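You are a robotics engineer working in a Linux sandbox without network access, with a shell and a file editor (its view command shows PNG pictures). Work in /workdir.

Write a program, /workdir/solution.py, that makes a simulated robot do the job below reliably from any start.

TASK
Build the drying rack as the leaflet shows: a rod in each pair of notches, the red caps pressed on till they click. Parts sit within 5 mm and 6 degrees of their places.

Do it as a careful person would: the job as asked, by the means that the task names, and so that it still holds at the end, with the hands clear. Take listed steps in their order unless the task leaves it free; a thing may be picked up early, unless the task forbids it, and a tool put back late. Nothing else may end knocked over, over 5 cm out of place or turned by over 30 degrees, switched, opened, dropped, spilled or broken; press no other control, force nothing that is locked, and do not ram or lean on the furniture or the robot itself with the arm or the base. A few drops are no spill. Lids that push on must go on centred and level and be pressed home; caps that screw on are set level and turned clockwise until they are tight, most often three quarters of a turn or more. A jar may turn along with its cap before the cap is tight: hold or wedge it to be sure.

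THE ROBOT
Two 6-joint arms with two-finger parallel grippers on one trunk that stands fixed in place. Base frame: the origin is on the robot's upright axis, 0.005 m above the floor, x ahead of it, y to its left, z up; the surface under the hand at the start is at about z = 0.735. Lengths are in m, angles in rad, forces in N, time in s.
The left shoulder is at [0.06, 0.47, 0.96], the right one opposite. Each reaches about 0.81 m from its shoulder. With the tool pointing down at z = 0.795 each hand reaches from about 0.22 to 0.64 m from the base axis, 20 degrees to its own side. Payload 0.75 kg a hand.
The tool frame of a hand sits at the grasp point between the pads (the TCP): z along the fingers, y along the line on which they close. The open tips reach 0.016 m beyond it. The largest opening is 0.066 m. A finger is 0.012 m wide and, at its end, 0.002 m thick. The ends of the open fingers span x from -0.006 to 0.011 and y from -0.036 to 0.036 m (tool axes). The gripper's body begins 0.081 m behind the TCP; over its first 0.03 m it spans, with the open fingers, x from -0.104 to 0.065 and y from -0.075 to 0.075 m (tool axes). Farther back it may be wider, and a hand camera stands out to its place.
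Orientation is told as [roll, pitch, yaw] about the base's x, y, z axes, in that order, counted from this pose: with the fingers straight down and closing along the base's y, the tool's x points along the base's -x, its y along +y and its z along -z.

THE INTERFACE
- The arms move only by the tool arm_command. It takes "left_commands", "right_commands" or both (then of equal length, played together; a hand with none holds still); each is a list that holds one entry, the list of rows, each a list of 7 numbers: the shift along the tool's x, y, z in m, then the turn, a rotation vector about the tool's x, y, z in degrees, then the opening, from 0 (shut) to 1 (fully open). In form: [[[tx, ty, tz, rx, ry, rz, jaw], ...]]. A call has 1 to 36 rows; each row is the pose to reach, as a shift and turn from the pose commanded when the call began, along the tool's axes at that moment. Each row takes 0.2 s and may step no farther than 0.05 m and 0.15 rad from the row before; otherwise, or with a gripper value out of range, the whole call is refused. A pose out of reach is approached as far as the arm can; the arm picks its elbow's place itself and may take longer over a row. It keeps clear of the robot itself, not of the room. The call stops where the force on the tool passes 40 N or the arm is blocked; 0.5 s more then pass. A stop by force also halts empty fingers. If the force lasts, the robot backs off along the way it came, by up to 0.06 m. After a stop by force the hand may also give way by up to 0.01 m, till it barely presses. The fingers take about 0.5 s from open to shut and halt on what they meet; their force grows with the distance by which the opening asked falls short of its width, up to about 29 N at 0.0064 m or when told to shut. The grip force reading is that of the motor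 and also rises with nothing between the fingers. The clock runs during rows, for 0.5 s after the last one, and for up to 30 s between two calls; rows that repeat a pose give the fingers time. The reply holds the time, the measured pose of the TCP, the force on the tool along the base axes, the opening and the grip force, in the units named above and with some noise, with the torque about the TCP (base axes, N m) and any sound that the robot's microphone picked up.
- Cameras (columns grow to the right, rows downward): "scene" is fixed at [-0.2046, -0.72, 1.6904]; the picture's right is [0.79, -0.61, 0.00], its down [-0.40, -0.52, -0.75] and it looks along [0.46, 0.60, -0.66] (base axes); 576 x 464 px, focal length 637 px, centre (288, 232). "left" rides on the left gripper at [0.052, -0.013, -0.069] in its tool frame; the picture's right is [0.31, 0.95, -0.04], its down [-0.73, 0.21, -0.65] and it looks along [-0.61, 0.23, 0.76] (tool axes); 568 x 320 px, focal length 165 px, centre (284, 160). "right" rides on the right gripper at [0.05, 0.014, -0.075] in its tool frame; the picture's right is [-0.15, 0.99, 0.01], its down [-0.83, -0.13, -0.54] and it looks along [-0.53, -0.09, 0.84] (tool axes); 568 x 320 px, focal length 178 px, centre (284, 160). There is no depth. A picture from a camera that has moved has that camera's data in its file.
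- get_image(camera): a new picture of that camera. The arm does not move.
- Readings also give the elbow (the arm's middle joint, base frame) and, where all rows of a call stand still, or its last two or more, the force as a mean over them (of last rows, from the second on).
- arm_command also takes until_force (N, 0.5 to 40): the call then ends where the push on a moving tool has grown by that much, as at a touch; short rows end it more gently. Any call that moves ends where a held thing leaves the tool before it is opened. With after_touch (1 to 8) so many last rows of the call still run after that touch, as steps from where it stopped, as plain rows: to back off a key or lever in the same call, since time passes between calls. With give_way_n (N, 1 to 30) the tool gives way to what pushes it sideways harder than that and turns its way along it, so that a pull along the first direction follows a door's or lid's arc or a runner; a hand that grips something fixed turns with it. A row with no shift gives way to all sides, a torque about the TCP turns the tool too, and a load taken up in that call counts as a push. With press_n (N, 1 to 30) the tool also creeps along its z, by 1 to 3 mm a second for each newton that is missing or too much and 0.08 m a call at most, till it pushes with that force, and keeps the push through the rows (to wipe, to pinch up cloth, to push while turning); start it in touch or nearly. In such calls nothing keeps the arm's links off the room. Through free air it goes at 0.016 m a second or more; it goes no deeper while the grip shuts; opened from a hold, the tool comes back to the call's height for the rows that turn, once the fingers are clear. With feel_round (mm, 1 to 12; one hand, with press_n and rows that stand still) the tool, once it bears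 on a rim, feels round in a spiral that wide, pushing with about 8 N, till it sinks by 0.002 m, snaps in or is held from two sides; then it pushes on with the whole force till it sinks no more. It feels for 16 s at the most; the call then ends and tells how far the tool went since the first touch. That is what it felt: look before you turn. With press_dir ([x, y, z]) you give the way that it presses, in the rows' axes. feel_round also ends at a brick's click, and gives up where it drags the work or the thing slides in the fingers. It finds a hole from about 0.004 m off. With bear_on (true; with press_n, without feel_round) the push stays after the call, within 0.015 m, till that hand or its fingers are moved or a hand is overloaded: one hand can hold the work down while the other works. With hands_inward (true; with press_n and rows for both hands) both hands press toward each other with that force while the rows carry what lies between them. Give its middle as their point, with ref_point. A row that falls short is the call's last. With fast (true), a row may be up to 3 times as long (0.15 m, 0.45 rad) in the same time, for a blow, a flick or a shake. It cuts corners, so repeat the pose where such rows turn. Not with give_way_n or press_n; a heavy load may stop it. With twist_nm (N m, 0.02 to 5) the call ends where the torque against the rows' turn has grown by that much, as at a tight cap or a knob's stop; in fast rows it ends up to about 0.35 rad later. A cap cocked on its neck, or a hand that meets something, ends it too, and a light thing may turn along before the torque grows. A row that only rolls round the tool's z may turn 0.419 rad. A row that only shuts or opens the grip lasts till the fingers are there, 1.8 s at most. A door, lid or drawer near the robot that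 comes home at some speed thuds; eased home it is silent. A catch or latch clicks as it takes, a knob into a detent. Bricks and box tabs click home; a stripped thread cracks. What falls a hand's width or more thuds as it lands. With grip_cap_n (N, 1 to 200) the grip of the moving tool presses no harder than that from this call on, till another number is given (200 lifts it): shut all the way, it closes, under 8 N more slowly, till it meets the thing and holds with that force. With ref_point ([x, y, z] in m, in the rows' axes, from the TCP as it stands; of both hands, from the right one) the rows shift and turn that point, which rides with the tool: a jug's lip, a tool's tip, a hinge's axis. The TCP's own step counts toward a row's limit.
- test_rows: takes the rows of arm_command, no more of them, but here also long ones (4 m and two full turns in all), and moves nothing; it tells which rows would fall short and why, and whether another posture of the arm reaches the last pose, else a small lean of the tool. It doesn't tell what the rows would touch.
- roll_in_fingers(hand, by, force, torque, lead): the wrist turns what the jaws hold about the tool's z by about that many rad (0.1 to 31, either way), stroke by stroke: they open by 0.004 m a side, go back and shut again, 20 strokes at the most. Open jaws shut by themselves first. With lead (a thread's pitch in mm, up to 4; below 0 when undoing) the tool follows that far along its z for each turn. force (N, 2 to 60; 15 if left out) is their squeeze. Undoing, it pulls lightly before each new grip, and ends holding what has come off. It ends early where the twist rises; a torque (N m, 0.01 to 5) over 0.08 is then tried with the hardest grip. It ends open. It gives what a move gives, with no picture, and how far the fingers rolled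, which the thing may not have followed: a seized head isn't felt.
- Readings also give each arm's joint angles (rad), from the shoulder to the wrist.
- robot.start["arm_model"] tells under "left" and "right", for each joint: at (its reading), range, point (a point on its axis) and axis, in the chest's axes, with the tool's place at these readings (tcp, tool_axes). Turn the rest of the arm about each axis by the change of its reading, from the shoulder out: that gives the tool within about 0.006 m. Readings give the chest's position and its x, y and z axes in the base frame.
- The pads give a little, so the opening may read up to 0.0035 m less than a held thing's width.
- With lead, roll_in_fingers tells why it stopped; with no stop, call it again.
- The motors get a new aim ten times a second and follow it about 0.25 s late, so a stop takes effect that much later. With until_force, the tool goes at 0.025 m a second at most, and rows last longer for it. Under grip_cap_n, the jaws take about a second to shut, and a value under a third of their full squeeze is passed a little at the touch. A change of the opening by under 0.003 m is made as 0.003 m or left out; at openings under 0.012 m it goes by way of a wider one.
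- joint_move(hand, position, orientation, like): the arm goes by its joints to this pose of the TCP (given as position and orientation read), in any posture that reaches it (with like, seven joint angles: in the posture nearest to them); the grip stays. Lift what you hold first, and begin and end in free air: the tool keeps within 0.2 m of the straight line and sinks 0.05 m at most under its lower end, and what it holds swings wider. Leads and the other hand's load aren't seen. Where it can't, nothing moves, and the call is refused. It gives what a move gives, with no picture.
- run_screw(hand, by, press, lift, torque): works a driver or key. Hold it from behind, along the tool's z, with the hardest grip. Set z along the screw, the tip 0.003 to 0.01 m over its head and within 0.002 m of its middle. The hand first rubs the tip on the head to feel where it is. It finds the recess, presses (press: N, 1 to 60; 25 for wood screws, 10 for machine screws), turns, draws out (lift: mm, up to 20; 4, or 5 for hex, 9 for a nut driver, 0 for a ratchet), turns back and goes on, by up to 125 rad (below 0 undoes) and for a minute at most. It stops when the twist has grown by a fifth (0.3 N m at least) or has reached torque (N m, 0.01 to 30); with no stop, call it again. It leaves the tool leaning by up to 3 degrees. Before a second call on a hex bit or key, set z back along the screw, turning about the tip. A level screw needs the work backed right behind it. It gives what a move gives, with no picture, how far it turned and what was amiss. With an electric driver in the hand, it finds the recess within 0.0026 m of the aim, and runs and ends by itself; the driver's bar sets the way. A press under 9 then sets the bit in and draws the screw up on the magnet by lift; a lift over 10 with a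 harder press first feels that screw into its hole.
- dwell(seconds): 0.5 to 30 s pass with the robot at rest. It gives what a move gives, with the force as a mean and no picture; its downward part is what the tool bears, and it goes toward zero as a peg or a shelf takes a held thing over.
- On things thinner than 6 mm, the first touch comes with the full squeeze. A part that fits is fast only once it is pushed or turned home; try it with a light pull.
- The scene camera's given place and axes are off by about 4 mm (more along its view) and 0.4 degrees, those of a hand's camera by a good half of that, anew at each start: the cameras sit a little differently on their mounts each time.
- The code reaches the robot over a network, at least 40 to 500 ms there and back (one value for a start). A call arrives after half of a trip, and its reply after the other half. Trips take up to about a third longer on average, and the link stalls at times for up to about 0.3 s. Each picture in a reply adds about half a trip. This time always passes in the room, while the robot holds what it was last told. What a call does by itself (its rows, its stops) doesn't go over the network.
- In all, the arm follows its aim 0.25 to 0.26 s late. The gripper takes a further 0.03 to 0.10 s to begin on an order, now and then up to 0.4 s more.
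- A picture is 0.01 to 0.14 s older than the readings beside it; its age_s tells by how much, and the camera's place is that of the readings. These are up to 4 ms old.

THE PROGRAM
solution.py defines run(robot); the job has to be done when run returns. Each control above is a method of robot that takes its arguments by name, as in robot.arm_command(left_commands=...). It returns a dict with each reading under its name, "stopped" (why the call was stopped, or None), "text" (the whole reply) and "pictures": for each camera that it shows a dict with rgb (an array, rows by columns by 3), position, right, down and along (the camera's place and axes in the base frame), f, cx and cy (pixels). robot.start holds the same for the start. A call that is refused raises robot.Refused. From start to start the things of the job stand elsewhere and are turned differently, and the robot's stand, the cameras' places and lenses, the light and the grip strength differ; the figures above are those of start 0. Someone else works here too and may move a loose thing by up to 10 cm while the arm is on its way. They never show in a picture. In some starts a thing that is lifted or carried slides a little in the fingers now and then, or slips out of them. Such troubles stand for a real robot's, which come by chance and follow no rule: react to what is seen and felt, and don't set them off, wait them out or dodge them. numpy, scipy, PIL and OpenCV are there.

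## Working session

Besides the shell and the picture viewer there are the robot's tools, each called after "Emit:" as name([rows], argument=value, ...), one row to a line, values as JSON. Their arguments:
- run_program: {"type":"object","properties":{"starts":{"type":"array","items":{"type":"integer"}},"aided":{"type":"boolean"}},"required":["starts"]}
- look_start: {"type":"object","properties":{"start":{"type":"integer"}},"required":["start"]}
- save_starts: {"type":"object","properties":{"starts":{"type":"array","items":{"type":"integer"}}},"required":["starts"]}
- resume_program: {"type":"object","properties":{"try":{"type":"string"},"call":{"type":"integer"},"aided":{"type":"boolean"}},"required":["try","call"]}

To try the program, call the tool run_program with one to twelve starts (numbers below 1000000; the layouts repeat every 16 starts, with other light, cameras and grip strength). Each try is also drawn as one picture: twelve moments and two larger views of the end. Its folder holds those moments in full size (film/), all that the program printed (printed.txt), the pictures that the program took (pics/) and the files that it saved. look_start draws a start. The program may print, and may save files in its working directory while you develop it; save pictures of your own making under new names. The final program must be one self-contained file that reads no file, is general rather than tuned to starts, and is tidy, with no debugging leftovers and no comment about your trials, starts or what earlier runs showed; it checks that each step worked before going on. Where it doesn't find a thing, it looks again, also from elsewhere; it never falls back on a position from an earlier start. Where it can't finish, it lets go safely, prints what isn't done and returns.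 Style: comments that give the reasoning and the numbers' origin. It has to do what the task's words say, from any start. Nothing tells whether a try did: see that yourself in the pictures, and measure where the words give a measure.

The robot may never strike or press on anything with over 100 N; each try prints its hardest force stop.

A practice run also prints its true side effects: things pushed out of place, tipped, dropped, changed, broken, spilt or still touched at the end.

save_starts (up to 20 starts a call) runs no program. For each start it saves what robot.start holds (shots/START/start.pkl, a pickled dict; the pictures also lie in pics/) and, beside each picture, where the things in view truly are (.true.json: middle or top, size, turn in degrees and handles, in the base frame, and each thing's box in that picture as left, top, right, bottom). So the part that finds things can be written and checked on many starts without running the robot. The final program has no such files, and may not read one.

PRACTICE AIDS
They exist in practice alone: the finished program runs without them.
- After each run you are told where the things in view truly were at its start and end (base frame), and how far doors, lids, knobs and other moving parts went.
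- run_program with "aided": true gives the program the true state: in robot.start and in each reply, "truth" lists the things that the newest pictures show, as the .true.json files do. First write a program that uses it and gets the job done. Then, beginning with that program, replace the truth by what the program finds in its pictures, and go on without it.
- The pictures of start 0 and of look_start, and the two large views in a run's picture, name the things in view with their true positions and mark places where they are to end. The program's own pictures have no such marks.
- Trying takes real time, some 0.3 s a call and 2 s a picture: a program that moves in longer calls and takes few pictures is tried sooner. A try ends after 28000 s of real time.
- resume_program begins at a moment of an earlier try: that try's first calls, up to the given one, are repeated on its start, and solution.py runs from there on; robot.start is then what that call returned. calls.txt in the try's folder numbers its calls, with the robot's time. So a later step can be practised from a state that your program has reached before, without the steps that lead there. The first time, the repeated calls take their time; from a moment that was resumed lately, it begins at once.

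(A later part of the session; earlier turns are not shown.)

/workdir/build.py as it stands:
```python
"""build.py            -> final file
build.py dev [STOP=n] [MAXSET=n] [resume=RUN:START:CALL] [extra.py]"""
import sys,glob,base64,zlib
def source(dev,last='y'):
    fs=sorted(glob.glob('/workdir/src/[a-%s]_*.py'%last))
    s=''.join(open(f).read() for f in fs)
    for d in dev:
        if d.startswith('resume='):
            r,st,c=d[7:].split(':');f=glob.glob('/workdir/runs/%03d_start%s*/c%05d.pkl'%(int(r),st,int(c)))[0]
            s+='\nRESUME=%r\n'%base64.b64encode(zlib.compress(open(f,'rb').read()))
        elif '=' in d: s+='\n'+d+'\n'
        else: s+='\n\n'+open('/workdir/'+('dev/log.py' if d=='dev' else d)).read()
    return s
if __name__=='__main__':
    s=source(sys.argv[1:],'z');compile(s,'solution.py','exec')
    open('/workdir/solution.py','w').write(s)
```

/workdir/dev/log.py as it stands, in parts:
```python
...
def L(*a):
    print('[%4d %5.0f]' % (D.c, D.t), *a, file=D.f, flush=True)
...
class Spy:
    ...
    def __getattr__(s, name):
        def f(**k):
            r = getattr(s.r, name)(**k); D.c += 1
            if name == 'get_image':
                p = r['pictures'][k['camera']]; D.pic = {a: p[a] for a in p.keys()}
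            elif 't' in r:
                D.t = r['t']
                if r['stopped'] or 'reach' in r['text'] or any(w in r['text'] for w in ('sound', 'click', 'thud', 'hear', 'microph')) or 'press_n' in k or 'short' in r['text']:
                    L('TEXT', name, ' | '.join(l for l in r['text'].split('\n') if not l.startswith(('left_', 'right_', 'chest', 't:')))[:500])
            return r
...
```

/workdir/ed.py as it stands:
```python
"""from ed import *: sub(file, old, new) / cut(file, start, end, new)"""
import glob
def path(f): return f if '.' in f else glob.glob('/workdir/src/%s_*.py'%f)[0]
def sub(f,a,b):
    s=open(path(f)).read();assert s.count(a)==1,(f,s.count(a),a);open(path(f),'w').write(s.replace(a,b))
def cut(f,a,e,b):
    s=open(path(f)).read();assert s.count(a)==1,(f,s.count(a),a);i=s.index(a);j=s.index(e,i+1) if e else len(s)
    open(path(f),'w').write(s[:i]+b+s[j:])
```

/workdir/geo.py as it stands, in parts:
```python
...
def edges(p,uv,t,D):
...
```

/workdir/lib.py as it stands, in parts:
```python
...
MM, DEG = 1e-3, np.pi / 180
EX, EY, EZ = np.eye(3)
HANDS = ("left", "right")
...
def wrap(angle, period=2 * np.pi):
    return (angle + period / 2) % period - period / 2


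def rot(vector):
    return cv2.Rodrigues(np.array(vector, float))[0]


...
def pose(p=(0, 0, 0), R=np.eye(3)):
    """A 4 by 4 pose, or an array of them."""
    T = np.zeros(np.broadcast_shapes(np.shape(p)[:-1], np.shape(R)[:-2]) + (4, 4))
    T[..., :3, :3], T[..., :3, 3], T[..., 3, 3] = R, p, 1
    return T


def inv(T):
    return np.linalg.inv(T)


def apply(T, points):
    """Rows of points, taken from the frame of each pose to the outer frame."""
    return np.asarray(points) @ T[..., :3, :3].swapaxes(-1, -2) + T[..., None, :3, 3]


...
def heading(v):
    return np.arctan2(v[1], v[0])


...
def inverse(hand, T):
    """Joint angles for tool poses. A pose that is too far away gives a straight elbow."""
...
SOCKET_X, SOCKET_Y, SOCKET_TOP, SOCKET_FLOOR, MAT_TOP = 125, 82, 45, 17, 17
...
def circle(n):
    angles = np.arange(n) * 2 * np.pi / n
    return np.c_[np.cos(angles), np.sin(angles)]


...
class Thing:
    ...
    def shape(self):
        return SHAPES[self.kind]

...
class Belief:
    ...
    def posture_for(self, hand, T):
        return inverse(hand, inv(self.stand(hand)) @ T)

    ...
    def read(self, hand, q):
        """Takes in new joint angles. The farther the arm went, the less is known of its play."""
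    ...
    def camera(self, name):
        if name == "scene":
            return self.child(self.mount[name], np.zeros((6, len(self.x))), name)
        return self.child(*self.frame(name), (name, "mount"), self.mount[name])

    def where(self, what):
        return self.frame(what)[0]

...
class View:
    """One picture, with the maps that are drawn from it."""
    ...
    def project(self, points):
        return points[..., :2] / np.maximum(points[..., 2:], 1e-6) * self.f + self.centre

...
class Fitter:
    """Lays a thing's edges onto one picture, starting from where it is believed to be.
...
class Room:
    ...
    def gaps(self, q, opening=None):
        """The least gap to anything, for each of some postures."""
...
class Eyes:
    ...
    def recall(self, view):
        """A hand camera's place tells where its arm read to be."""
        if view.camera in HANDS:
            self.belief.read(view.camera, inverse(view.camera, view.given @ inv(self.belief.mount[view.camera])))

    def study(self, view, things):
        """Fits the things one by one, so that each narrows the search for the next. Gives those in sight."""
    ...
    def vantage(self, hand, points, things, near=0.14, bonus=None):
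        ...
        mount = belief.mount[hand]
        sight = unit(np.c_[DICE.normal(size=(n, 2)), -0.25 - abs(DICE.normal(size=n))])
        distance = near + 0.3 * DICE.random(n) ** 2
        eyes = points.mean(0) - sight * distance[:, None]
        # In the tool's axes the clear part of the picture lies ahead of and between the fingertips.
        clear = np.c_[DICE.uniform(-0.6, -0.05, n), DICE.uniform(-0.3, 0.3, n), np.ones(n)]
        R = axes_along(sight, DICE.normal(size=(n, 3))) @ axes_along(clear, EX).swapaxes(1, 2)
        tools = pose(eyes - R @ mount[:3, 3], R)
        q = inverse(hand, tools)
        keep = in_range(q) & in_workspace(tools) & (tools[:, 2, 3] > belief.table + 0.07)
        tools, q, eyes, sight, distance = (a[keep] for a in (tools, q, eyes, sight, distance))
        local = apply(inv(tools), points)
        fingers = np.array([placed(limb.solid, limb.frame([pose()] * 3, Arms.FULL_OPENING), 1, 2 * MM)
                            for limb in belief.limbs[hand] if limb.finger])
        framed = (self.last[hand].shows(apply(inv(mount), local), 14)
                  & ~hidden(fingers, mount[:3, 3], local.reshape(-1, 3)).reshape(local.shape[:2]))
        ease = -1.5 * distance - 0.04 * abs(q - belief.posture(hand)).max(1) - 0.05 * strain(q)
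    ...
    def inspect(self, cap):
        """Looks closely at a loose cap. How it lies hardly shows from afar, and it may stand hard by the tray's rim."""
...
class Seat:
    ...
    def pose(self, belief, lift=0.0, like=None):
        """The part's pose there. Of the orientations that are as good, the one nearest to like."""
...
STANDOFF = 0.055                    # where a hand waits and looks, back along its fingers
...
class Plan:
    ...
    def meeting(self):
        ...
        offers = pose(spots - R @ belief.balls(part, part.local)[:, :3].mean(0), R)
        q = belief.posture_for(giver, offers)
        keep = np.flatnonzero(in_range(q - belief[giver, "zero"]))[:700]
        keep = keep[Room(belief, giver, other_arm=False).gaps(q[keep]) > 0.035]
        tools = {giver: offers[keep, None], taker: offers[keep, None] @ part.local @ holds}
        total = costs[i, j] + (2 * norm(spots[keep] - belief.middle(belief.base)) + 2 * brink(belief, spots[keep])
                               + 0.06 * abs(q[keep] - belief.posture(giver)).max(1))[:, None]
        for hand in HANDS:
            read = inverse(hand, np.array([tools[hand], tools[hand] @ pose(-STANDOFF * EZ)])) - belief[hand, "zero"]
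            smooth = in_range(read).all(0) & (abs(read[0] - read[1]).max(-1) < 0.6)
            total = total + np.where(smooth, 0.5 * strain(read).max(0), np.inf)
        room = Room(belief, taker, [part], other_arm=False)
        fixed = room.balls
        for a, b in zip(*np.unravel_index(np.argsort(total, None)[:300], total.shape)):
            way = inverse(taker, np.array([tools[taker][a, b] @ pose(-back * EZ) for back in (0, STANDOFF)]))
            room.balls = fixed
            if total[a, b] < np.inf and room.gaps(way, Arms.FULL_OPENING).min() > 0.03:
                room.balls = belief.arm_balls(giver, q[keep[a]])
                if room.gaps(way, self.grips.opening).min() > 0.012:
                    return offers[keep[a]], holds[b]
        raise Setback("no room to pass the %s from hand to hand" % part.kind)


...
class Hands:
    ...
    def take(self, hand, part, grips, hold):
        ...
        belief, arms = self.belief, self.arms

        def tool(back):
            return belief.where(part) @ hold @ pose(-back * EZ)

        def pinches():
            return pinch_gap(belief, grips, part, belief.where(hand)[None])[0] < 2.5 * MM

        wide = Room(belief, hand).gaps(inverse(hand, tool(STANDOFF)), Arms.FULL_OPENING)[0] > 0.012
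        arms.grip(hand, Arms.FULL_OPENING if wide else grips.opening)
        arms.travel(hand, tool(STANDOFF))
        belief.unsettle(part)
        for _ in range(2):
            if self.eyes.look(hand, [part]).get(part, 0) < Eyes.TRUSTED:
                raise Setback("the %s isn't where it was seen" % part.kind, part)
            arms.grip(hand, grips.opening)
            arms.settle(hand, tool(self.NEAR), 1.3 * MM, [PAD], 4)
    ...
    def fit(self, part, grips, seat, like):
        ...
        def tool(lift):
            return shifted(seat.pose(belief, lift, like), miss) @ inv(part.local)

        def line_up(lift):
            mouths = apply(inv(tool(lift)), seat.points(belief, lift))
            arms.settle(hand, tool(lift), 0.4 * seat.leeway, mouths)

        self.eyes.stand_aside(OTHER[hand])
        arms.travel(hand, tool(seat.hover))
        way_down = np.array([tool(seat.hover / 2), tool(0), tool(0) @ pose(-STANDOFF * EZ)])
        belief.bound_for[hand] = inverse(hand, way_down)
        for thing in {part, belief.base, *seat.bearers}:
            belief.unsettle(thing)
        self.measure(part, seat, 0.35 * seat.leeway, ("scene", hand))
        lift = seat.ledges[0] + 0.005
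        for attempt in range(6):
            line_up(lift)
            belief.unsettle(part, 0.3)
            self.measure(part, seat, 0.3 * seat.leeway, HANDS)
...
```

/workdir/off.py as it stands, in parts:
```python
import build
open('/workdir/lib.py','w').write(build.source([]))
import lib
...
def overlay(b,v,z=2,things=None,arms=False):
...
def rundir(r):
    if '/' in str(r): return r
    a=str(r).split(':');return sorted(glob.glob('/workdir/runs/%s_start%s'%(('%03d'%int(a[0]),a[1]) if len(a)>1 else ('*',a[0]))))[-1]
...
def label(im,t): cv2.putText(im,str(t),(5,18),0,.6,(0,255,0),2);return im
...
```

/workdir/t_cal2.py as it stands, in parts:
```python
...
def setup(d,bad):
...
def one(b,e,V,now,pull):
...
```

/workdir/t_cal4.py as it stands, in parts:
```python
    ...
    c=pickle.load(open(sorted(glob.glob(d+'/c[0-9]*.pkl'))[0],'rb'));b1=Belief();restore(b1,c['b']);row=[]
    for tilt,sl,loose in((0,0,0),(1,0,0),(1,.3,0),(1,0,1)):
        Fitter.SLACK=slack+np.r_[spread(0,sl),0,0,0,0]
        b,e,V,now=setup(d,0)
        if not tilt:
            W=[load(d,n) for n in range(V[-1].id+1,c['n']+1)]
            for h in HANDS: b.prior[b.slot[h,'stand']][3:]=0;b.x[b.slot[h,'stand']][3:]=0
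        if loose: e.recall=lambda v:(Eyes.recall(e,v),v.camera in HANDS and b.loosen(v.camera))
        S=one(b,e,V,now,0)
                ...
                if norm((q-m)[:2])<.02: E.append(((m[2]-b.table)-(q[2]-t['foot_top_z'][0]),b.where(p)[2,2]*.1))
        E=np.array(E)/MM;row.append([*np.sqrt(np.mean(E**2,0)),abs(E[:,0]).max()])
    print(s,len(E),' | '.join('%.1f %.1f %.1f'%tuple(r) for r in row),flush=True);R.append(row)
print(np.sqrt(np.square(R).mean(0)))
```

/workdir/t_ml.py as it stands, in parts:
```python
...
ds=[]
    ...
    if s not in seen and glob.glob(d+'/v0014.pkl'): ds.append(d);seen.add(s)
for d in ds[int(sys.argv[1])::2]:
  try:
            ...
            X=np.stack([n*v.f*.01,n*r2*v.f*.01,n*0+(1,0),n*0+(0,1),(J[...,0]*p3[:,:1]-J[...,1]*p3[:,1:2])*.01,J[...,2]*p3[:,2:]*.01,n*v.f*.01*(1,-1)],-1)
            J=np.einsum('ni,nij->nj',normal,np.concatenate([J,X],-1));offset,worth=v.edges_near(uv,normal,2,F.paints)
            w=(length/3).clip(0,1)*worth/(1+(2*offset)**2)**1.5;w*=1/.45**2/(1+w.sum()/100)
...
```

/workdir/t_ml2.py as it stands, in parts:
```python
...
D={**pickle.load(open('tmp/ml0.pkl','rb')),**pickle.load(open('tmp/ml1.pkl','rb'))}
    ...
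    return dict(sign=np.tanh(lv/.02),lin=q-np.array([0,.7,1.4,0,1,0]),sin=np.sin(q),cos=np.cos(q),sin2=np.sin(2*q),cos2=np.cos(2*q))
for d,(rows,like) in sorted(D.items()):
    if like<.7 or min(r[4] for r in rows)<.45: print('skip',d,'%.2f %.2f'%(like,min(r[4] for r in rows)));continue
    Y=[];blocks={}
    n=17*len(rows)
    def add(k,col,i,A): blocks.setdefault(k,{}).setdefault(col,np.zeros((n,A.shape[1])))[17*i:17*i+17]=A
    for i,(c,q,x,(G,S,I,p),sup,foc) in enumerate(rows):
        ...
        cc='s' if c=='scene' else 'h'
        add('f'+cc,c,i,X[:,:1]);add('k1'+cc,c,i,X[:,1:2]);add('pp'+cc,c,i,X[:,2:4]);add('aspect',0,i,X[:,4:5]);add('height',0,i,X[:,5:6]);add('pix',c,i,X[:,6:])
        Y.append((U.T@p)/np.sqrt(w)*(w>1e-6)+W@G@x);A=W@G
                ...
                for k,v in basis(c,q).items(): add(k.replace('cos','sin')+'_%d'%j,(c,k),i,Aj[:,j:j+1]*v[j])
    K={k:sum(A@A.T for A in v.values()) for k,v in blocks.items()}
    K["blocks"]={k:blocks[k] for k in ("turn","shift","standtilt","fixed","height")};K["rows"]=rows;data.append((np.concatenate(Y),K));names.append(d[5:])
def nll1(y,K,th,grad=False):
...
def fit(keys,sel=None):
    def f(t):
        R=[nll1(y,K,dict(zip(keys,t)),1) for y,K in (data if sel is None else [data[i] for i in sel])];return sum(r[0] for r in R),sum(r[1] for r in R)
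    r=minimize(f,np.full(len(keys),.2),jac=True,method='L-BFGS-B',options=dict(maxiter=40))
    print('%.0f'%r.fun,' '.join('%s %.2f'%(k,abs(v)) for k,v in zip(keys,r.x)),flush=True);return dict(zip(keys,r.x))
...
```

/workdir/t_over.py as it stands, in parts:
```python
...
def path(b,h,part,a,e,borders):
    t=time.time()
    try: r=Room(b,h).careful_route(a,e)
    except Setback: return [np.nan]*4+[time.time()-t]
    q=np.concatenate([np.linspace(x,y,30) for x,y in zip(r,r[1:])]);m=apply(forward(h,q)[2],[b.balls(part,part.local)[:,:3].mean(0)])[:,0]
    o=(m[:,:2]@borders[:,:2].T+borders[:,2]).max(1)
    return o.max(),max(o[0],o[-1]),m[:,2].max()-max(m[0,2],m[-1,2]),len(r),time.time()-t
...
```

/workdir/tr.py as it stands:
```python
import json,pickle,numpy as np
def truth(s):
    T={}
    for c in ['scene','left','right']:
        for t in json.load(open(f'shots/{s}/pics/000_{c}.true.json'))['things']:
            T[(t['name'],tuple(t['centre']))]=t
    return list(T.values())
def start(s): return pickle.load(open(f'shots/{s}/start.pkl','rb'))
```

```bash
cd /workdir && cat > t_202.py <<'E'
from t_cal2 import *
d=rundir(sys.argv[1]);b,e,V,now=setup(d,0);S=one(b,e,V,now,0)
for i in range(2): S=one(b,e,sorted(V,key=lambda v:-S[v]),now,1)
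TT=truth(sys.argv[1].split(':')[1]);t=[t for t in TT if 'base' in t['name']][0]
B=b.where(b.base);dy=wrap(heading(B[:3,0])-t['yaw']*DEG,np.pi);print(dy/DEG)
M=pose(B[:3,3],rot(dy*EZ))@pose(-np.r_[t['centre'][:2],t['foot_top_z'][0]])
T=[]
for v in [V[i] for i in (1,2,8,12)]:
    e.recall(v);e.study(v,[b.base]);im=overlay(b,v,2,[b.base]);C=b.camera(v.camera)[0]
    for p in TT:
        if p['name'].split()[-1] in('rod','post','rail'):
            uv=(v.project(apply(inv(C)@M,[p['centre']]))[0]+.5)*2
            if abs(uv).max()<3000: cv2.circle(im,tuple(int(x) for x in uv),3,(255,0,0),-1)
    T.append(cv2.resize(label(im,v.camera+'%.2f'%S[v]),(1000,563),interpolation=cv2.INTER_NEAREST));b.read(v.camera,now[v.camera])
cv2.imwrite('tmp/a.png',np.vstack([np.hstack(T[i:i+2]) for i in (0,2)]))
E
OMP_NUM_THREADS=1 python t_202.py 33:202; python - <<'E'
import sys;sys.path.insert(0,'/workdir')
import os;os.chdir('/workdir')
from tr import *
for s in (202,48,146,164,205,206,203): S=start(s);print(s,S['chest position'],S['chest axes'],[j['point'] for j in S['arm_model']['left']['joints']][:2] if 'joints' in S['arm_model']['left'] else list(S['arm_model']['left'])[:4])
E
```

```text
-0.20618452965824155
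202 [-0.0, -0.0001, 0.9602] [[1.0, 0.0, 0.0], [0.0, 1.0, 0.0], [0.0, 0.0, 1.0]] ['at', 'range', 'point', 'axis']
48 [0.0001, -0.0, 0.96] [[1.0, 0.0, 0.0], [0.0, 1.0, 0.0], [0.0, 0.0, 1.0]] ['at', 'range', 'point', 'axis']
146 [0.0, -0.0001, 0.96] [[1.0, 0.0, 0.0], [0.0, 1.0, 0.0], [0.0, 0.0, 1.0]] ['at', 'range', 'point', 'axis']
164 [-0.0001, -0.0001, 0.9601] [[1.0, 0.0, 0.0], [0.0, 1.0, 0.0], [0.0, 0.0, 1.0]] ['at', 'range', 'point', 'axis']
205 [-0.0003, -0.0001, 0.9601] [[1.0, 0.0, 0.0], [0.0, 1.0, 0.0], [0.0, 0.0, 1.0]] ['at', 'range', 'point', 'axis']
206 [0.0003, -0.0, 0.96] [[1.0, 0.0, 0.0], [0.0, 1.0, 0.0], [0.0, 0.0, 1.0]] ['at', 'range', 'point', 'axis']
203 [0.0, -0.0, 0.9599] [[1.0, 0.0, 0.0], [0.0, 1.0, 0.0], [0.0, 0.0, 1.0]] ['at', 'range', 'point', 'axis']
```

View /workdir/tmp/a.png

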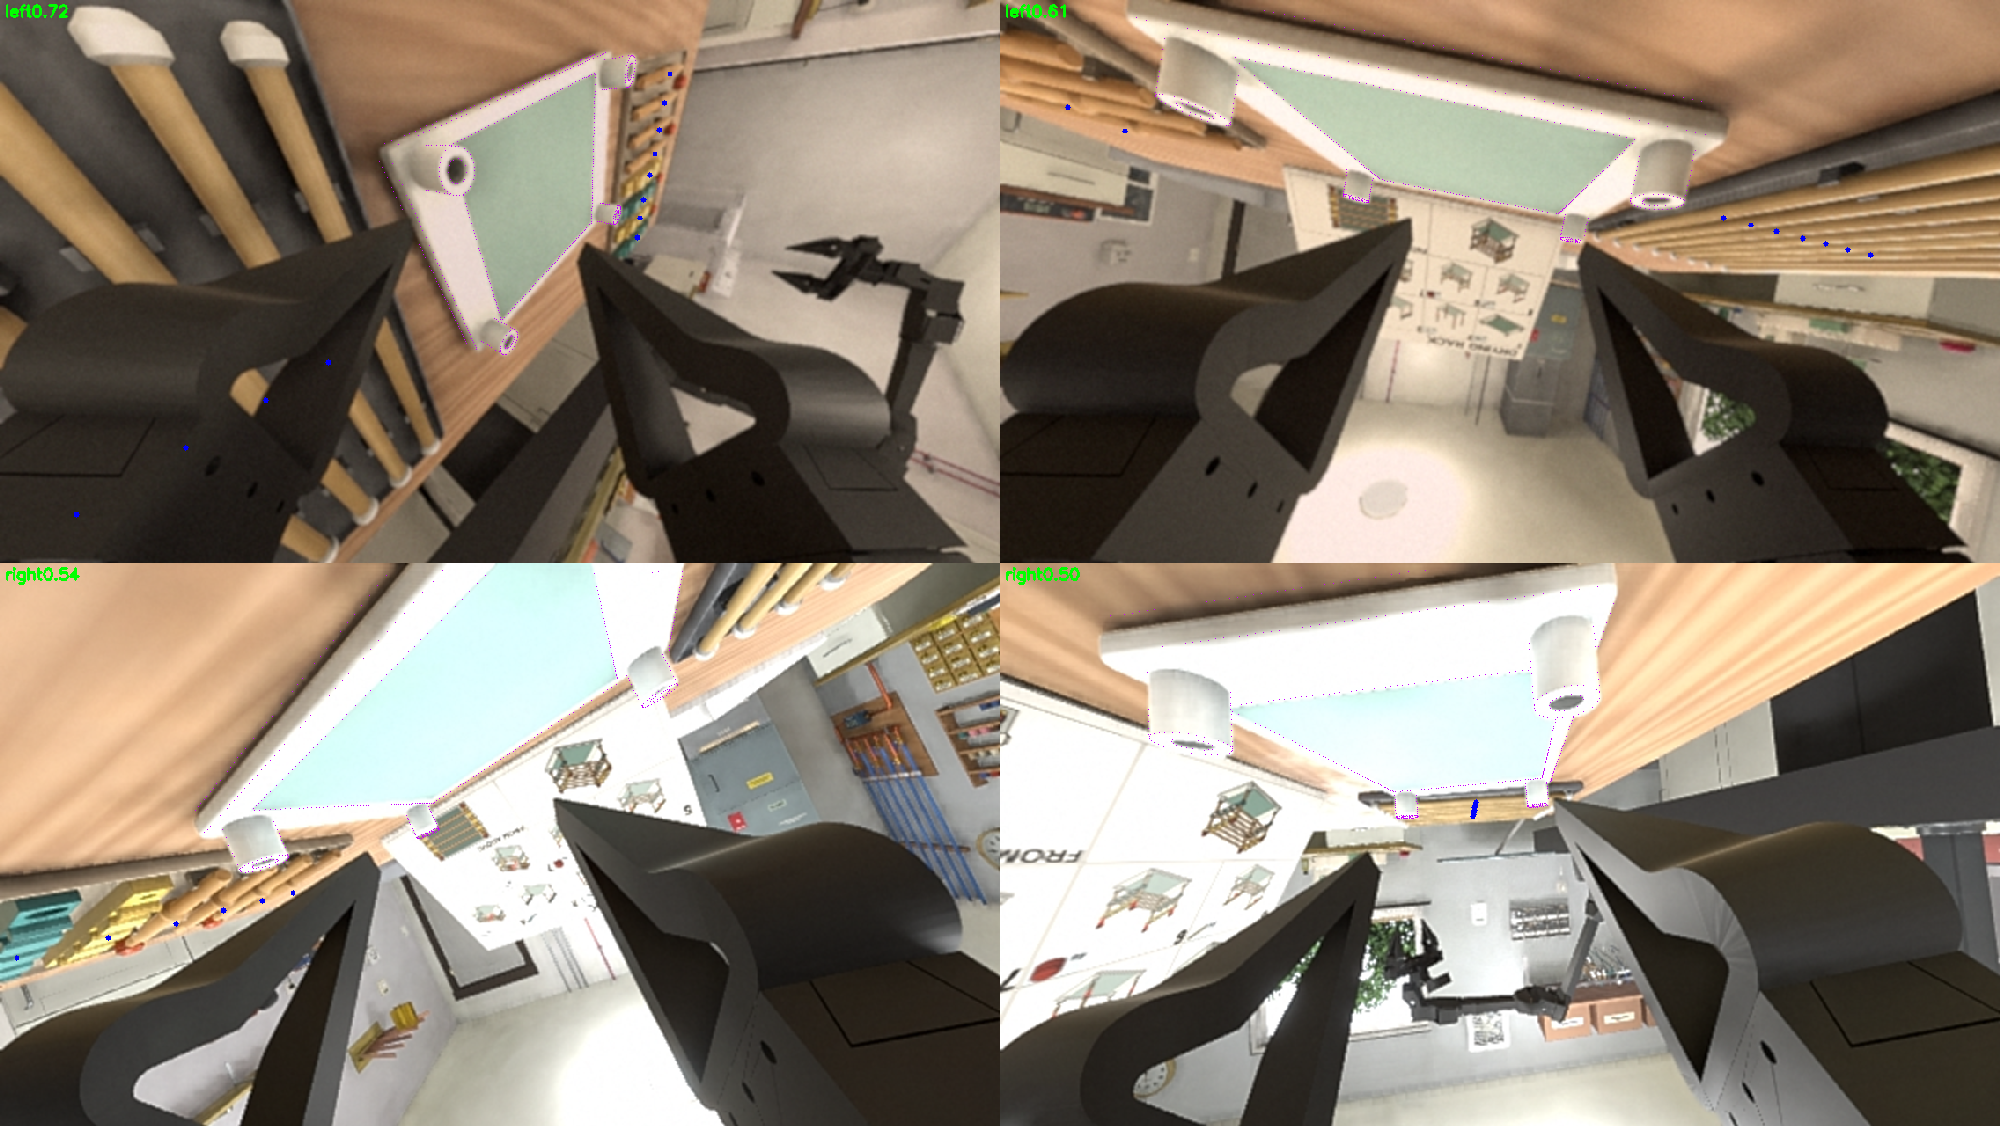

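```bash
cd /workdir && python - <<'E'
s=open('t_ml.py').read()
s=s.replace("            J=np.einsum(","""            z=p3[:,2]/MM;sock=(abs(abs(p3[:,0])/MM-SOCKET_X)<13.5)&(abs(abs(p3[:,1])/MM-SOCKET_Y)<13.5)&(F.paints==5);mat=F.paints==4;top=~sock&~mat&(z>8);bot=z<8;cols=[]
            for grp,ext in((sock,None),(mat,(.105,.088)),(top,(.145,.1)),(bot,(.145,.1))):
                for sx,sy in itertools.product((-1,1),(-1,1)):
                    wt=grp*((p3[:,0]*sx>0)&(p3[:,1]*sy>0) if ext is None else (1+sx*p3[:,0]/ext[0])*(1+sy*p3[:,1]/ext[1])/4)
                    cols.append(J[...,:3]*wt[:,None,None]*MM*(sx,sy,1))
            X=np.concatenate([X]+cols,-1)
            J=np.einsum(""").replace("for d in ds[int","ds=[d for d in ds if d.split('start')[-1] in '48 146 164 202 33 80 104 93 91 158 101 96 149 49 92 205 206 203 188 166'.split()]\nfor d in ds[int")
open('t_ml.py','w').write(s)
s=open('t_ml2.py').read()
s=s.replace("n=17*len(rows)","n=65*len(rows)").replace("[17*i:17*i+17]","[65*i:65*i+65]").replace("X[:,6:])","""X[:,6:7])
        for g,k in enumerate(('sock','mat','top','bot')):
            Z=X[:,7+12*g:19+12*g];add(k+'z',0,i,Z[:,2::3]);add(k+'xy',0,i,np.delete(Z,[2,5,8,11],1))""")
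s=s.replace('K={k:sum(A@A.T for A in v.values()) for k,v in blocks.items()}','KEYS="fixed shift turn standtilt sockz sockxy matz matxy topz topxy botz botxy".split();K={k:sum(A@A.T for A in v.values()) for k,v in blocks.items() if k in KEYS}').replace('for k in ("turn","shift","standtilt","fixed","height")','for k in KEYS')
s=s.replace("for d,(rows,like) in sorted(D.items()):","for d,(rows,like) in sorted(D.items()):\n    if d.split('start')[-1] not in '48 146 164 202 205 206'.split(): continue")
open('t_ml2.py','w').write(s)
E
cat > t_ml3.py <<'E'
from t_ml2 import *
for m,(n,(y,K)) in enumerate(zip(names,data)):
    print(n);th=fit(KEYS[1:],[m])
    th=dict({k:1 for k in KEYS[4:]},shift=.1,turn=.05,standtilt=.35)
    a=np.linalg.solve(np.eye(len(y))+K['fixed']+sum(v*v*K[k] for k,v in th.items()),y)
    print('  ',' '.join('%s%s'%(k,(K['blocks'][k][0].T@a).round(1)) for k in KEYS[4:]))
E
export OMP_NUM_THREADS=1; (timeout 200 python t_ml.py 0 & timeout 200 python t_ml.py 1; wait) | tail -4; timeout 350 python t_ml3.py
```

```text
10Traceback (most recent call last):
  File "/workdir/t_ml.py", line 1, in <module>
    from t_cal2 import *
  File "/workdir/t_cal2.py", line 1, in <module>
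    from t_cast import *
  File "/workdir/t_cast.py", line 1, in <module>
    from off import *
  File "/workdir/off.py", line 8, in <module>
    np.set_printoptions(precision=2,suppress=True,linewidth=200)
    ^^
NameError: name 'np' is not defined
Traceback (most recent call last):
  File "/workdir/t_ml3.py", line 1, in <module>
    from t_ml2 import *
  File "/workdir/t_ml2.py", line 20, in <module>
    add('f'+cc,c,i,X[:,:1]);add('k1'+cc,c,i,X[:,1:2]);add('pp'+cc,c,i,X[:,2:4]);add('aspect',0,i,X[:,4:5]);add('height',0,i,X[:,5:6]);add('pix',c,i,X[:,6:7])
    ~~~^^^^^^^^^^^^^^^^^^^^
  File "/workdir/t_ml2.py", line 15, in add
    def add(k,col,i,A): blocks.setdefault(k,{}).setdefault(col,np.zeros((n,A.shape[1])))[65*i:65*i+65]=A
                        ~~~~~~~~~~~~~~~~~~~~~~~~~~~~~~~~~~~~~~~~~~~~~~~~~~~~~~~~~~~~~~~~^^^^^^^^^^^^^^
ValueError: could not broadcast input array from shape (17,1) into shape (65,1)
```

```bash
cd /workdir && python - <<'E'
s=open('off.py').read()
s=s.replace("open('/workdir/lib.py','w').write(build.source([]))","import os\nopen('/workdir/tmp/lib%d'%os.getpid(),'w').write(build.source([]));os.replace('/workdir/tmp/lib%d'%os.getpid(),'/workdir/lib.py')")
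open('off.py','w').write(s)
E
export OMP_NUM_THREADS=1; (timeout 200 python t_ml.py 0 & timeout 200 python t_ml.py 1; wait) | tail -4; timeout 350 python t_ml3.py
```

```text
10
10
014_start48
288 shift 0.04 turn 0.04 standtilt 0.00 sockz 0.00 sockxy 0.06 matz 0.20 matxy 0.20 topz 0.12 topxy 0.00 botz 0.00 botxy 0.51
   sockz[-0.1  0.1 -0.2  0. ] sockxy[-0.  -0.3 -0.   0.1  0.  -0.1  0.1  0.1] matz[-0.  0.  0. -0.] matxy[ 0.  0.  0. -0.  0.  0. -0.  0.] topz[-0.   0.3 -0.1  0.3] topxy[-0.1 -0.3 -0.1  0.1 -0.2 -0.4 -0.1  0.1] botz[-0.   0.1 -0.2 -0.3] botxy[-0.6  0.3 -0.5 -0.4 -0.8 -0.2 -0.5 -0.8]
023_start146
339 shift 1.09 turn 0.51 standtilt 0.00 sockz 0.00 sockxy 0.00 matz 0.20 matxy 0.20 topz 0.10 topxy 0.00 botz 0.00 botxy 0.48
   sockz[-0.5  0.2 -0.1  0.1] sockxy[-0.1  0.3 -0.6  0.5 -0.2  0.  -0.2  0.7] matz[-0.  0. -0. -0.] matxy[ 0. -0.  0.  0.  0.  0.  0. -0.] topz[-0.7 -0.1  0.2  0.5] topxy[ 0.   0.2 -0.5  0.5 -0.2 -0.1 -0.3  0.5] botz[-0.2 -0.3  0.3  0.7] botxy[-0.3 -0.1 -0.3 -0.9 -0.4 -0.1 -0.3 -1. ]
024_start164
326 shift 0.69 turn 0.22 standtilt 0.46 sockz 0.00 sockxy 0.00 matz 0.20 matxy 0.20 topz 0.00 topxy 0.00 botz 0.00 botxy 0.19
   sockz[-0.1 -0.   0.   0.1] sockxy[-0.  -0.1  0.   0.1  0.1  0.1  0.1  0. ] matz[-0. -0.  0.  0.] matxy[-0.  0.  0. -0.  0.  0. -0.  0.] topz[-0.1  0.1  0.   0.3] topxy[-0.  -0.1 -0.1 -0.   0.2 -0.   0.1  0.2] botz[ 0.1 -0.2  0.1 -0.3] botxy[ 0.1 -0.2  0.  -0.5 -0.2 -0.3 -0.3 -0.5]
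033_start202
364 shift 0.93 turn 0.37 standtilt 1.04 sockz 0.00 sockxy 0.03 matz 0.20 matxy 0.20 topz 0.00 topxy 0.00 botz 0.00 botxy 0.58
   sockz[ 0.3  0.4 -0.6 -0.4] sockxy[-0.2  0.  -0.2  0.1  0.2 -0.4  0.6 -0.2] matz[-0. -0.  0. -0.] matxy[ 0. -0.  0. -0.  0.  0. -0. -0.] topz[ 0.3  0.3 -0.5 -0.3] topxy[ 0.1  0.1 -0.2 -0.   0.  -0.4  0.3 -0.3] botz[ 0.5 -0.6  0.5 -0. ] botxy[ 0.1 -0.5 -0.2 -0.8 -0.7 -1.1 -0.9 -1. ]
033_start205
274 shift 0.00 turn 0.00 standtilt 0.00 sockz 0.18 sockxy 0.06 matz 0.20 matxy 0.20 topz 0.00 topxy 0.00 botz 0.29 botxy 0.13
   sockz[-0.5 -0.2 -0.2 -0. ] sockxy[-0.1  0.1 -0.1 -0.   0.1  0.2  0.1  0. ] matz[-0. -0. -0.  0.] matxy[ 0. -0. -0. -0.  0. -0.  0.  0.] topz[-0.3  0.   0.1  0.2] topxy[-0.1  0.  -0.1 -0.1  0.2 -0.1 -0.1  0. ] botz[ 0.1  0.6 -0.3  0.5] botxy[-0.2 -0.4  0.3  0.2 -0.3  0.4 -0.4  0.1]
033_start206
301 shift 0.39 turn 0.00 standtilt 0.00 sockz 0.13 sockxy 0.03 matz 0.20 matxy 0.20 topz 0.00 topxy 0.00 botz 0.05 botxy 0.52
   sockz[-0.  -0.4 -0.1 -0.3] sockxy[ 0.2 -0.   0.2  0.1 -0.1  0.1 -0.2 -0. ] matz[-0. -0. -0.  0.] matxy[ 0.  0. -0.  0.  0.  0. -0. -0.] topz[ 0.2 -0.2  0.2 -0.2] topxy[ 0.  -0.   0.  -0.3 -0.1  0.2 -0.1 -0.2] botz[0.4 0.1 0.2 0.1] botxy[-0.2  0.  -0.9 -0.   0.  -0.6 -0.1 -0. ]
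```

```bash
cd /workdir && sed -i 's/mat=F.paints==4;/mat=(abs(z-MAT_TOP)<.01)\&(abs(p3[:,0])<.1051);sock\&=~mat\&(z>16);/' t_ml.py && grep -n "MAT_TOP =\|MAT_TOP," src/c_parts.py | head -3; sed -n 1,10p src/c_parts.py; export OMP_NUM_THREADS=1; (timeout 200 python t_ml.py 0 & timeout 200 python t_ml.py 1; wait) | tail -4; timeout 350 python t_ml3.py | sed 's/  */ /g; s/-0\. /0 /g; s/0\././g'
```

```text
7:SOCKET_X, SOCKET_Y, SOCKET_TOP, SOCKET_FLOOR, MAT_TOP = 125, 82, 45, 17, 17


# ---------------------------------------------------------------- the kit

# Sizes in mm of the kit at scale 1, measured by fitting these models to close pictures from many sides.
# All parts share one scale, which is estimated anew in each run.
SOCKET_X, SOCKET_Y, SOCKET_TOP, SOCKET_FLOOR, MAT_TOP = 125, 82, 45, 17, 17
COLLAR, SHOULDER_HEIGHT, POST_LENGTH, CAP_HEIGHT = 90, 170, 196, 20
BAR, TOOTH, NOTCHES = 14, 22, (-54, -18, 18, 54)
TRAY_FLOOR, TRAY_RIM = 0.005, 0.014  # in m above the table
10
10
014_start48
286 shift .00 turn .02 standtilt .00 sockz .00 sockxy .04 matz .24 matxy .09 topz .00 topxy .00 botz .00 botxy .53
 sockz[-.1 .2 -.2 .1] sockxy[-.1 -.2 -.1 .1 .1 0 .1 .1] matz[. .5 .1 .5] matxy[-.2 -.3 -.2 . -.3 -.3 -.1 . ] topz[ . -.2 -.4 .2] topxy[-.1 -.1 0 .1 -.1 -.3 -.2 .1] botz[0 0 -.4 -.4] botxy[-.5 .4 -.5 -.4 -.8 -.1 -.5 -.8]
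023_start146
331 shift .94 turn .50 standtilt .00 sockz .00 sockxy .00 matz .11 matxy .00 topz .43 topxy .00 botz .00 botxy .47
 sockz[-.4 .3 -.1 .2] sockxy[0 .4 -.5 .4 -.2 .1 -.2 .6] matz[-.2 .7 0 .6] matxy[-.2 .3 -.5 .4 -.2 . -.2 .5] topz[-1.1 -.5 .3 -.1] topxy[ .2 .2 -.4 .5 -.1 . -.5 .3] botz[-.2 -.4 .2 .6] botxy[-.3 -.1 -.3 -1. -.4 -.1 -.4 -1. ]
024_start164
326 shift .69 turn .22 standtilt .44 sockz .00 sockxy .00 matz .13 matxy .00 topz .05 topxy .09 botz .04 botxy .22
 sockz[. .1 .1 .1] sockxy[ .1 -.1 .1 .1 .1 .2 .2 .1] matz[.1 .2 .2 .4] matxy[ . . -.2 .2 . .2 -.1 .1] topz[-.3 -.2 . -.4] topxy[-.1 -.2 -.2 -.1 .3 0 -.2 .2] botz[ .1 -.3 .1 -.3] botxy[ .1 -.2 0 -.4 -.2 -.2 -.3 -.5]
033_start202
361 shift .89 turn .36 standtilt 1.04 sockz .00 sockxy .00 matz .07 matxy .17 topz .11 topxy .00 botz .00 botxy .67
 sockz[ .3 .5 -.5 -.3] sockxy[-.1 .1 -.2 .1 .2 -.4 .5 -.2] matz[ .1 .3 -.3 -.1] matxy[-.2 . -.4 -.1 -.1 -.4 .3 -.2] topz[ .2 .1 -.7 -.3] topxy[ .2 .2 . .1 0 -.1 .2 -.2] botz[ .4 -.5 .5 .1] botxy[ .2 -.5 -.1 -.7 -.7 -1.1 -.9 -1. ]
033_start205
267 shift .00 turn .00 standtilt .00 sockz .00 sockxy .00 matz .27 matxy .00 topz .00 topxy .24 botz .52 botxy .26
 sockz[-.3 -.1 -.2 . ] sockxy[0 .2 0 . .2 .2 .2 .1] matz[0 .1 .2 .3] matxy[-.2 . . -.1 .2 0 .2 .1] topz[-.3 -.3 -.2 .1] topxy[ .2 0 -.3 -.1 . -.1 -.3 -.1] botz[ .1 .6 -.3 .5] botxy[-.2 -.4 .3 .2 -.3 .4 -.4 .2]
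033_start206
300 shift .37 turn .00 standtilt .00 sockz .00 sockxy .00 matz .16 matxy .00 topz .00 topxy .14 botz .20 botxy .59
 sockz[ .1 -.3 . -.2] sockxy[ .3 0 .2 . 0 . -.2 . ] matz[ .2 .1 .3 -.1] matxy[ .2 . .1 -.3 0 .1 -.2 0 ] topz[ .1 -.7 .1 -.4] topxy[-.1 -.1 -.1 -.1 -.2 .1 . -.2] botz[.4 .1 .2 . ] botxy[-.3 . -.9 0 .1 -.7 -.1 0 ]
```

```bash
cd /workdir && python - <<'E'
s=open('t_cal4.py').read()
s=s.replace("R=[];","""_en=View.edges_near;_sa=Fitter.samples
def sa(F): sa.F=F;return _sa(F)
def en(v,uv,n,reach,p):
    o,w=_en(v,uv,n,reach,p);F=sa.F
    if F.thing.kind=='base' and reach<4:
        E=F.thing.shape.edges[F.seen];z=E[:,2]/MM
        F.k=np.where(z<8,K[0],np.where(z<15.9,K[1],np.where(abs(z-17)<.001,K[2],K[3])))
    return o,w
Fitter.samples=sa;View.edges_near=en;Fitter.k=1
import inspect,textwrap
exec(textwrap.dedent(inspect.getsource(Fitter.run)).replace("* worth / (1 +","* worth * self.k / (1 +"),vars(lib),ns:={});Fitter.run=ns['run']
R=[];""").replace("for tilt,sl,loose in((0,0,0),(1,0,0),(1,.3,0),(1,0,1)):","tilt,sl,loose,W=1,0,0,None\n    for K in((1,1,1,1),(0,1,1,1),(0,0,1,1),(0,0,0,1)):").replace("if not tilt:","if not W:").replace("            for h in HANDS: b.prior[b.slot[h,'stand']][3:]=0;b.x[b.slot[h,'stand']][3:]=0\n","").replace(" 166 33'"," 166'")
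s=s.replace("        Fitter.SLACK=slack\n","        m=b.prior>0;chi=np.sum((b.x[m]/b.prior[m])**2)\n").replace("abs(E[:,0]).max()]","abs(E[:,0]).max(),chi]").replace("%.1f %.1f %.1f'","%.1f %.1f %.1f c%.0f'")
open('t_cal5.py','w').write(s)
E
export OMP_NUM_THREADS=1; python t_cal5.py 0 >tmp/o0 2>&1 & python t_cal5.py 1 > tmp/o1 2>&1; wait; cat tmp/o0 tmp/o1
```

```text
48 8 1.4 1.4 1.8 c10 | 1.1 1.4 1.3 c10 | 1.9 1.4 4.8 c14 | 1.8 1.2 2.2 c12
164 10 1.7 0.3 4.4 c12 | 2.1 0.7 5.0 c10 | 1.4 0.6 3.7 c11 | 2.1 0.5 5.0 c12
80 11 2.7 1.0 4.6 c13 | 2.8 1.1 5.5 c13 | 3.0 1.2 6.1 c13 | 2.2 1.0 4.4 c14
93 11 0.8 0.8 2.6 c29 | 1.8 0.8 4.2 c17 | 1.3 0.4 3.5 c14 | 1.9 0.5 4.5 c13
158 9 2.5 0.5 3.6 c19 | 1.9 1.2 3.1 c17 | 1.9 1.3 3.4 c17 | 1.7 0.5 3.5 c16
96 11 1.7 0.5 3.2 c16 | 1.4 0.4 3.0 c15 | 1.4 0.4 3.1 c16 | 1.7 0.4 3.4 c16
49 7 2.4 0.7 3.4 c32 | 1.9 0.4 2.7 c33 | 1.8 0.5 2.5 c32 | 0.8 0.7 1.3 c28
203 11 1.9 0.7 4.3 c28 | 2.0 0.7 4.2 c28 | 1.7 0.7 3.2 c27 | 1.4 0.7 2.6 c25
206 11 1.1 0.9 2.5 c18 | 1.7 0.7 3.0 c18 | 1.5 1.0 3.5 c17 | 1.9 0.6 4.1 c17
166 11 1.8 0.7 4.7 c38 | 2.3 0.7 4.9 c39 | 1.7 0.7 5.0 c39 | 2.1 1.1 6.0 c39
[[ 1.9   0.81  3.62 23.37]
 [ 1.94  0.86  3.89 21.97]
 [ 1.82  0.91  4.   21.79]
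 [ 1.82  0.77  3.94 20.83]]
146 10 1.7 1.2 3.2 c15 | 1.4 1.0 2.3 c13 | 2.0 1.6 4.6 c15 | 4.5 1.2 13.0 c14
202 9 10.1 2.2 13.8 c64 | 10.7 2.4 13.4 c72 | 10.0 2.1 14.2 c63 | 11.2 1.7 16.1 c65
104 11 3.1 1.7 7.1 c12 | 1.9 1.7 6.3 c11 | 1.4 1.0 4.3 c11 | 1.5 0.9 4.9 c9
91 11 1.7 0.7 2.7 c25 | 1.2 0.7 2.1 c24 | 1.3 0.9 2.3 c24 | 2.1 0.7 5.9 c25
101 11 1.1 0.9 2.4 c11 | 1.1 0.6 2.7 c10 | 1.1 1.0 2.6 c10 | 1.1 0.6 2.6 c11
149 11 3.2 1.0 6.5 c15 | 2.1 0.9 4.9 c15 | 1.1 0.9 1.4 c14 | 1.9 0.8 5.3 c11
92 11 1.2 0.5 1.4 c29 | 1.8 0.5 4.8 c29 | 1.0 0.5 1.4 c28 | 1.8 0.7 3.5 c30
205 10 1.6 1.2 2.4 c12 | 2.8 2.0 7.2 c12 | 2.6 2.1 6.9 c13 | 1.6 0.7 2.7 c11
188 11 1.4 0.6 2.4 c28 | 1.0 0.5 2.2 c27 | 1.1 0.5 2.1 c27 | 1.3 1.0 2.8 c26
[[ 3.87  1.22  5.97 28.44]
 [ 3.94  1.32  6.15 29.97]
 [ 3.63  1.3   5.86 27.56]
 [ 4.27  1.    7.82 27.82]]
```

```bash
cd /workdir && cat > e1.py <<'E'
from ed import *
sub('g','q = inverse(hand, tools)','q = belief.posture_for(hand, tools)')
sub('i','''            read = inverse(hand, np.array([tools[hand], tools[hand] @ pose(-STANDOFF * EZ)])) - belief[hand, "zero"]
''','''            stations = np.array([tools[hand], tools[hand] @ pose(-STANDOFF * EZ)])
            read = belief.posture_for(hand, stations) - belief[hand, "zero"]
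''')
sub('i','''inverse(taker, np.array([tools[taker][a, b] @ pose(-back * EZ) for back in (0, STANDOFF)]))''','''belief.posture_for(taker, tools[taker][a, b] @ pose([0 * EZ, -STANDOFF * EZ]))''')
sub('j','gaps(inverse(hand, tool(STANDOFF))','gaps(belief.posture_for(hand, tool(STANDOFF))')
sub('j','= inverse(hand, way_down)','= belief.posture_for(hand, way_down)')
sub('dev/log.py',"""            if name == 'get_image':
""","""            if name == 'get_image':
                tr = r.get('truth') or []
                for t in (tr.get('things', []) if isinstance(tr, dict) else tr):
                    if 'base' in t['name']: L('TRUTH', t['centre'], t['yaw'], t['tilt'], t['foot_top_z'])
""")
E
python e1.py && python build.py dev STOP=0
```

```text
(no output)
```

Emit:
run_program(starts=[202,146], aided=true)

```text
start 202: the program ran to its end; ended at 152 s after 60 calls; force stops 0; side effects: none; picture: runs/035_start202/film.png
truly, at the start (base frame, m): drying rack base middle [0.526, 0.051, 0.753], turned -66.0 degrees; wooden rack post middle [0.699, -0.232, 0.751], turned -161.0 degrees; wooden rack post middle [0.664, -0.244, 0.751], turned -161.0 degrees; wooden rack post middle [0.628, -0.256, 0.751], turned -161.0 degrees; wooden rack post middle [0.593, -0.269, 0.751], turned -161.0 degrees; teal notched rail middle [0.514, -0.293, 0.747], turned -161.0 degrees; teal notched rail middle [0.433, -0.333, 0.747], turned 21.0 degrees; wooden drying rod middle [0.396, 0.453, 0.75], turned 103.0 degrees; wooden drying rod middle [0.404, 0.422, 0.75], turned -77.0 degrees; wooden drying rod middle [0.411, 0.391, 0.75], turned -77.0 degrees; wooden drying rod middle [0.418, 0.36, 0.75], turned -77.0 degrees; yellow notched rail middle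 [0.476, -0.307, 0.747], turned 19.0 degrees; yellow notched rail middle [0.558, -0.288, 0.747], turned -162.0 degrees; wooden drying rod middle [0.426, 0.329, 0.75], turned -77.0 degrees; wooden drying rod middle [0.433, 0.299, 0.75], turned -77.0 degrees; wooden drying rod middle [0.44, 0.268, 0.75], turned -77.0 degrees
truly, at the end (base frame, m): drying rack base middle [0.526, 0.051, 0.753], turned -66.0 degrees; wooden rack post middle [0.699, -0.232, 0.751], turned -161.0 degrees; wooden rack post middle [0.664, -0.244, 0.751], turned -161.0 degrees; wooden rack post middle [0.628, -0.256, 0.751], turned -161.0 degrees; wooden rack post middle [0.593, -0.269, 0.751], turned -161.0 degrees; teal notched rail middle [0.514, -0.293, 0.747], turned -161.0 degrees; teal notched rail middle [0.433, -0.333, 0.747], turned 21.0 degrees; wooden drying rod middle [0.396, 0.453, 0.75], turned 103.0 degrees; wooden drying rod middle [0.404, 0.422, 0.75], turned -77.0 degrees; wooden drying rod middle [0.411, 0.391, 0.75], turned -77.0 degrees; wooden drying rod middle [0.418, 0.36, 0.75], turned -77.0 degrees; yellow notched rail middle [0.476, -0.307, 0.747], turned 19.0 degrees; yellow notched rail middle [0.558, -0.288, 0.747], turned -162.0 degrees; wooden drying rod middle [0.426, 0.329, 0.75], turned -77.0 degrees; wooden drying rod middle [0.433, 0.299, 0.75], turned -77.0 degrees; wooden drying rod middle [0.44, 0.268, 0.75], turned -77.0 degrees
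Not done: 4 of the 4 posts.
Not done: 2 of the 2 teal rails.
Not done: 8 of the 8 rods.
Not done: 2 of the 2 yellow rails.
Not done: 4 of the 4 caps.
done 0
calls 60 t 151.2 wall 161 cpu 42 pics 23 MB 546

start 146: the program ran to its end; ended at 156 s after 64 calls; force stops 0; side effects: none; picture: runs/035_start146/film.png
truly, at the start (base frame, m): drying rack base middle [0.399, 0.166, 0.763], turned -66.0 degrees; wooden rack post middle [0.596, -0.067, 0.761], turned -164.0 degrees; wooden rack post middle [0.562, -0.077, 0.761], turned -164.0 degrees; wooden rack post middle [0.527, -0.086, 0.761], turned -164.0 degrees; wooden rack post middle [0.493, -0.096, 0.761], turned -164.0 degrees; teal notched rail middle [0.416, -0.114, 0.757], turned 16.0 degrees; teal notched rail middle [0.342, -0.135, 0.757], turned 16.0 degrees; wooden drying rod middle [0.28, 0.594, 0.76], turned -79.0 degrees; wooden drying rod middle [0.285, 0.565, 0.76], turned -79.0 degrees; wooden drying rod middle [0.291, 0.535, 0.76], turned -79.0 degrees; wooden drying rod middle [0.297, 0.505, 0.76], turned -79.0 degrees; yellow notched rail middle [0.379, -0.125, 0.757], turned 16.0 degrees; yellow notched rail middle [0.453, -0.104, 0.757], turned 16.0 degrees; wooden drying rod middle [0.303, 0.476, 0.76], turned -79.0 degrees; wooden drying rod middle [0.309, 0.446, 0.76], turned -79.0 degrees; wooden drying rod middle [0.315, 0.417, 0.76], turned -79.0 degrees
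truly, at the end (base frame, m): drying rack base middle [0.399, 0.166, 0.763], turned -66.0 degrees; wooden rack post middle [0.596, -0.067, 0.761], turned -164.0 degrees; wooden rack post middle [0.562, -0.077, 0.761], turned -164.0 degrees; wooden rack post middle [0.527, -0.086, 0.761], turned -164.0 degrees; wooden rack post middle [0.493, -0.096, 0.761], turned -164.0 degrees; teal notched rail middle [0.416, -0.114, 0.757], turned 16.0 degrees; teal notched rail middle [0.342, -0.135, 0.757], turned 16.0 degrees; wooden drying rod middle [0.28, 0.594, 0.76], turned -79.0 degrees; wooden drying rod middle [0.285, 0.565, 0.76], turned -79.0 degrees; wooden drying rod middle [0.291, 0.535, 0.76], turned -79.0 degrees; wooden drying rod middle [0.297, 0.505, 0.76], turned -79.0 degrees; yellow notched rail middle [0.379, -0.125, 0.757], turned 16.0 degrees; yellow notched rail middle [0.453, -0.104, 0.757], turned 16.0 degrees; wooden drying rod middle [0.303, 0.476, 0.76], turned -79.0 degrees; wooden drying rod middle [0.309, 0.446, 0.76], turned -79.0 degrees; wooden drying rod middle [0.315, 0.417, 0.76], turned -79.0 degrees
Not done: 4 of the 4 posts.
Not done: 2 of the 2 teal rails.
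Not done: 8 of the 8 rods.
Not done: 2 of the 2 yellow rails.
Not done: 4 of the 4 caps.
done 0
calls 64 t 156.2 wall 182 cpu 56 pics 26 MB 501
```

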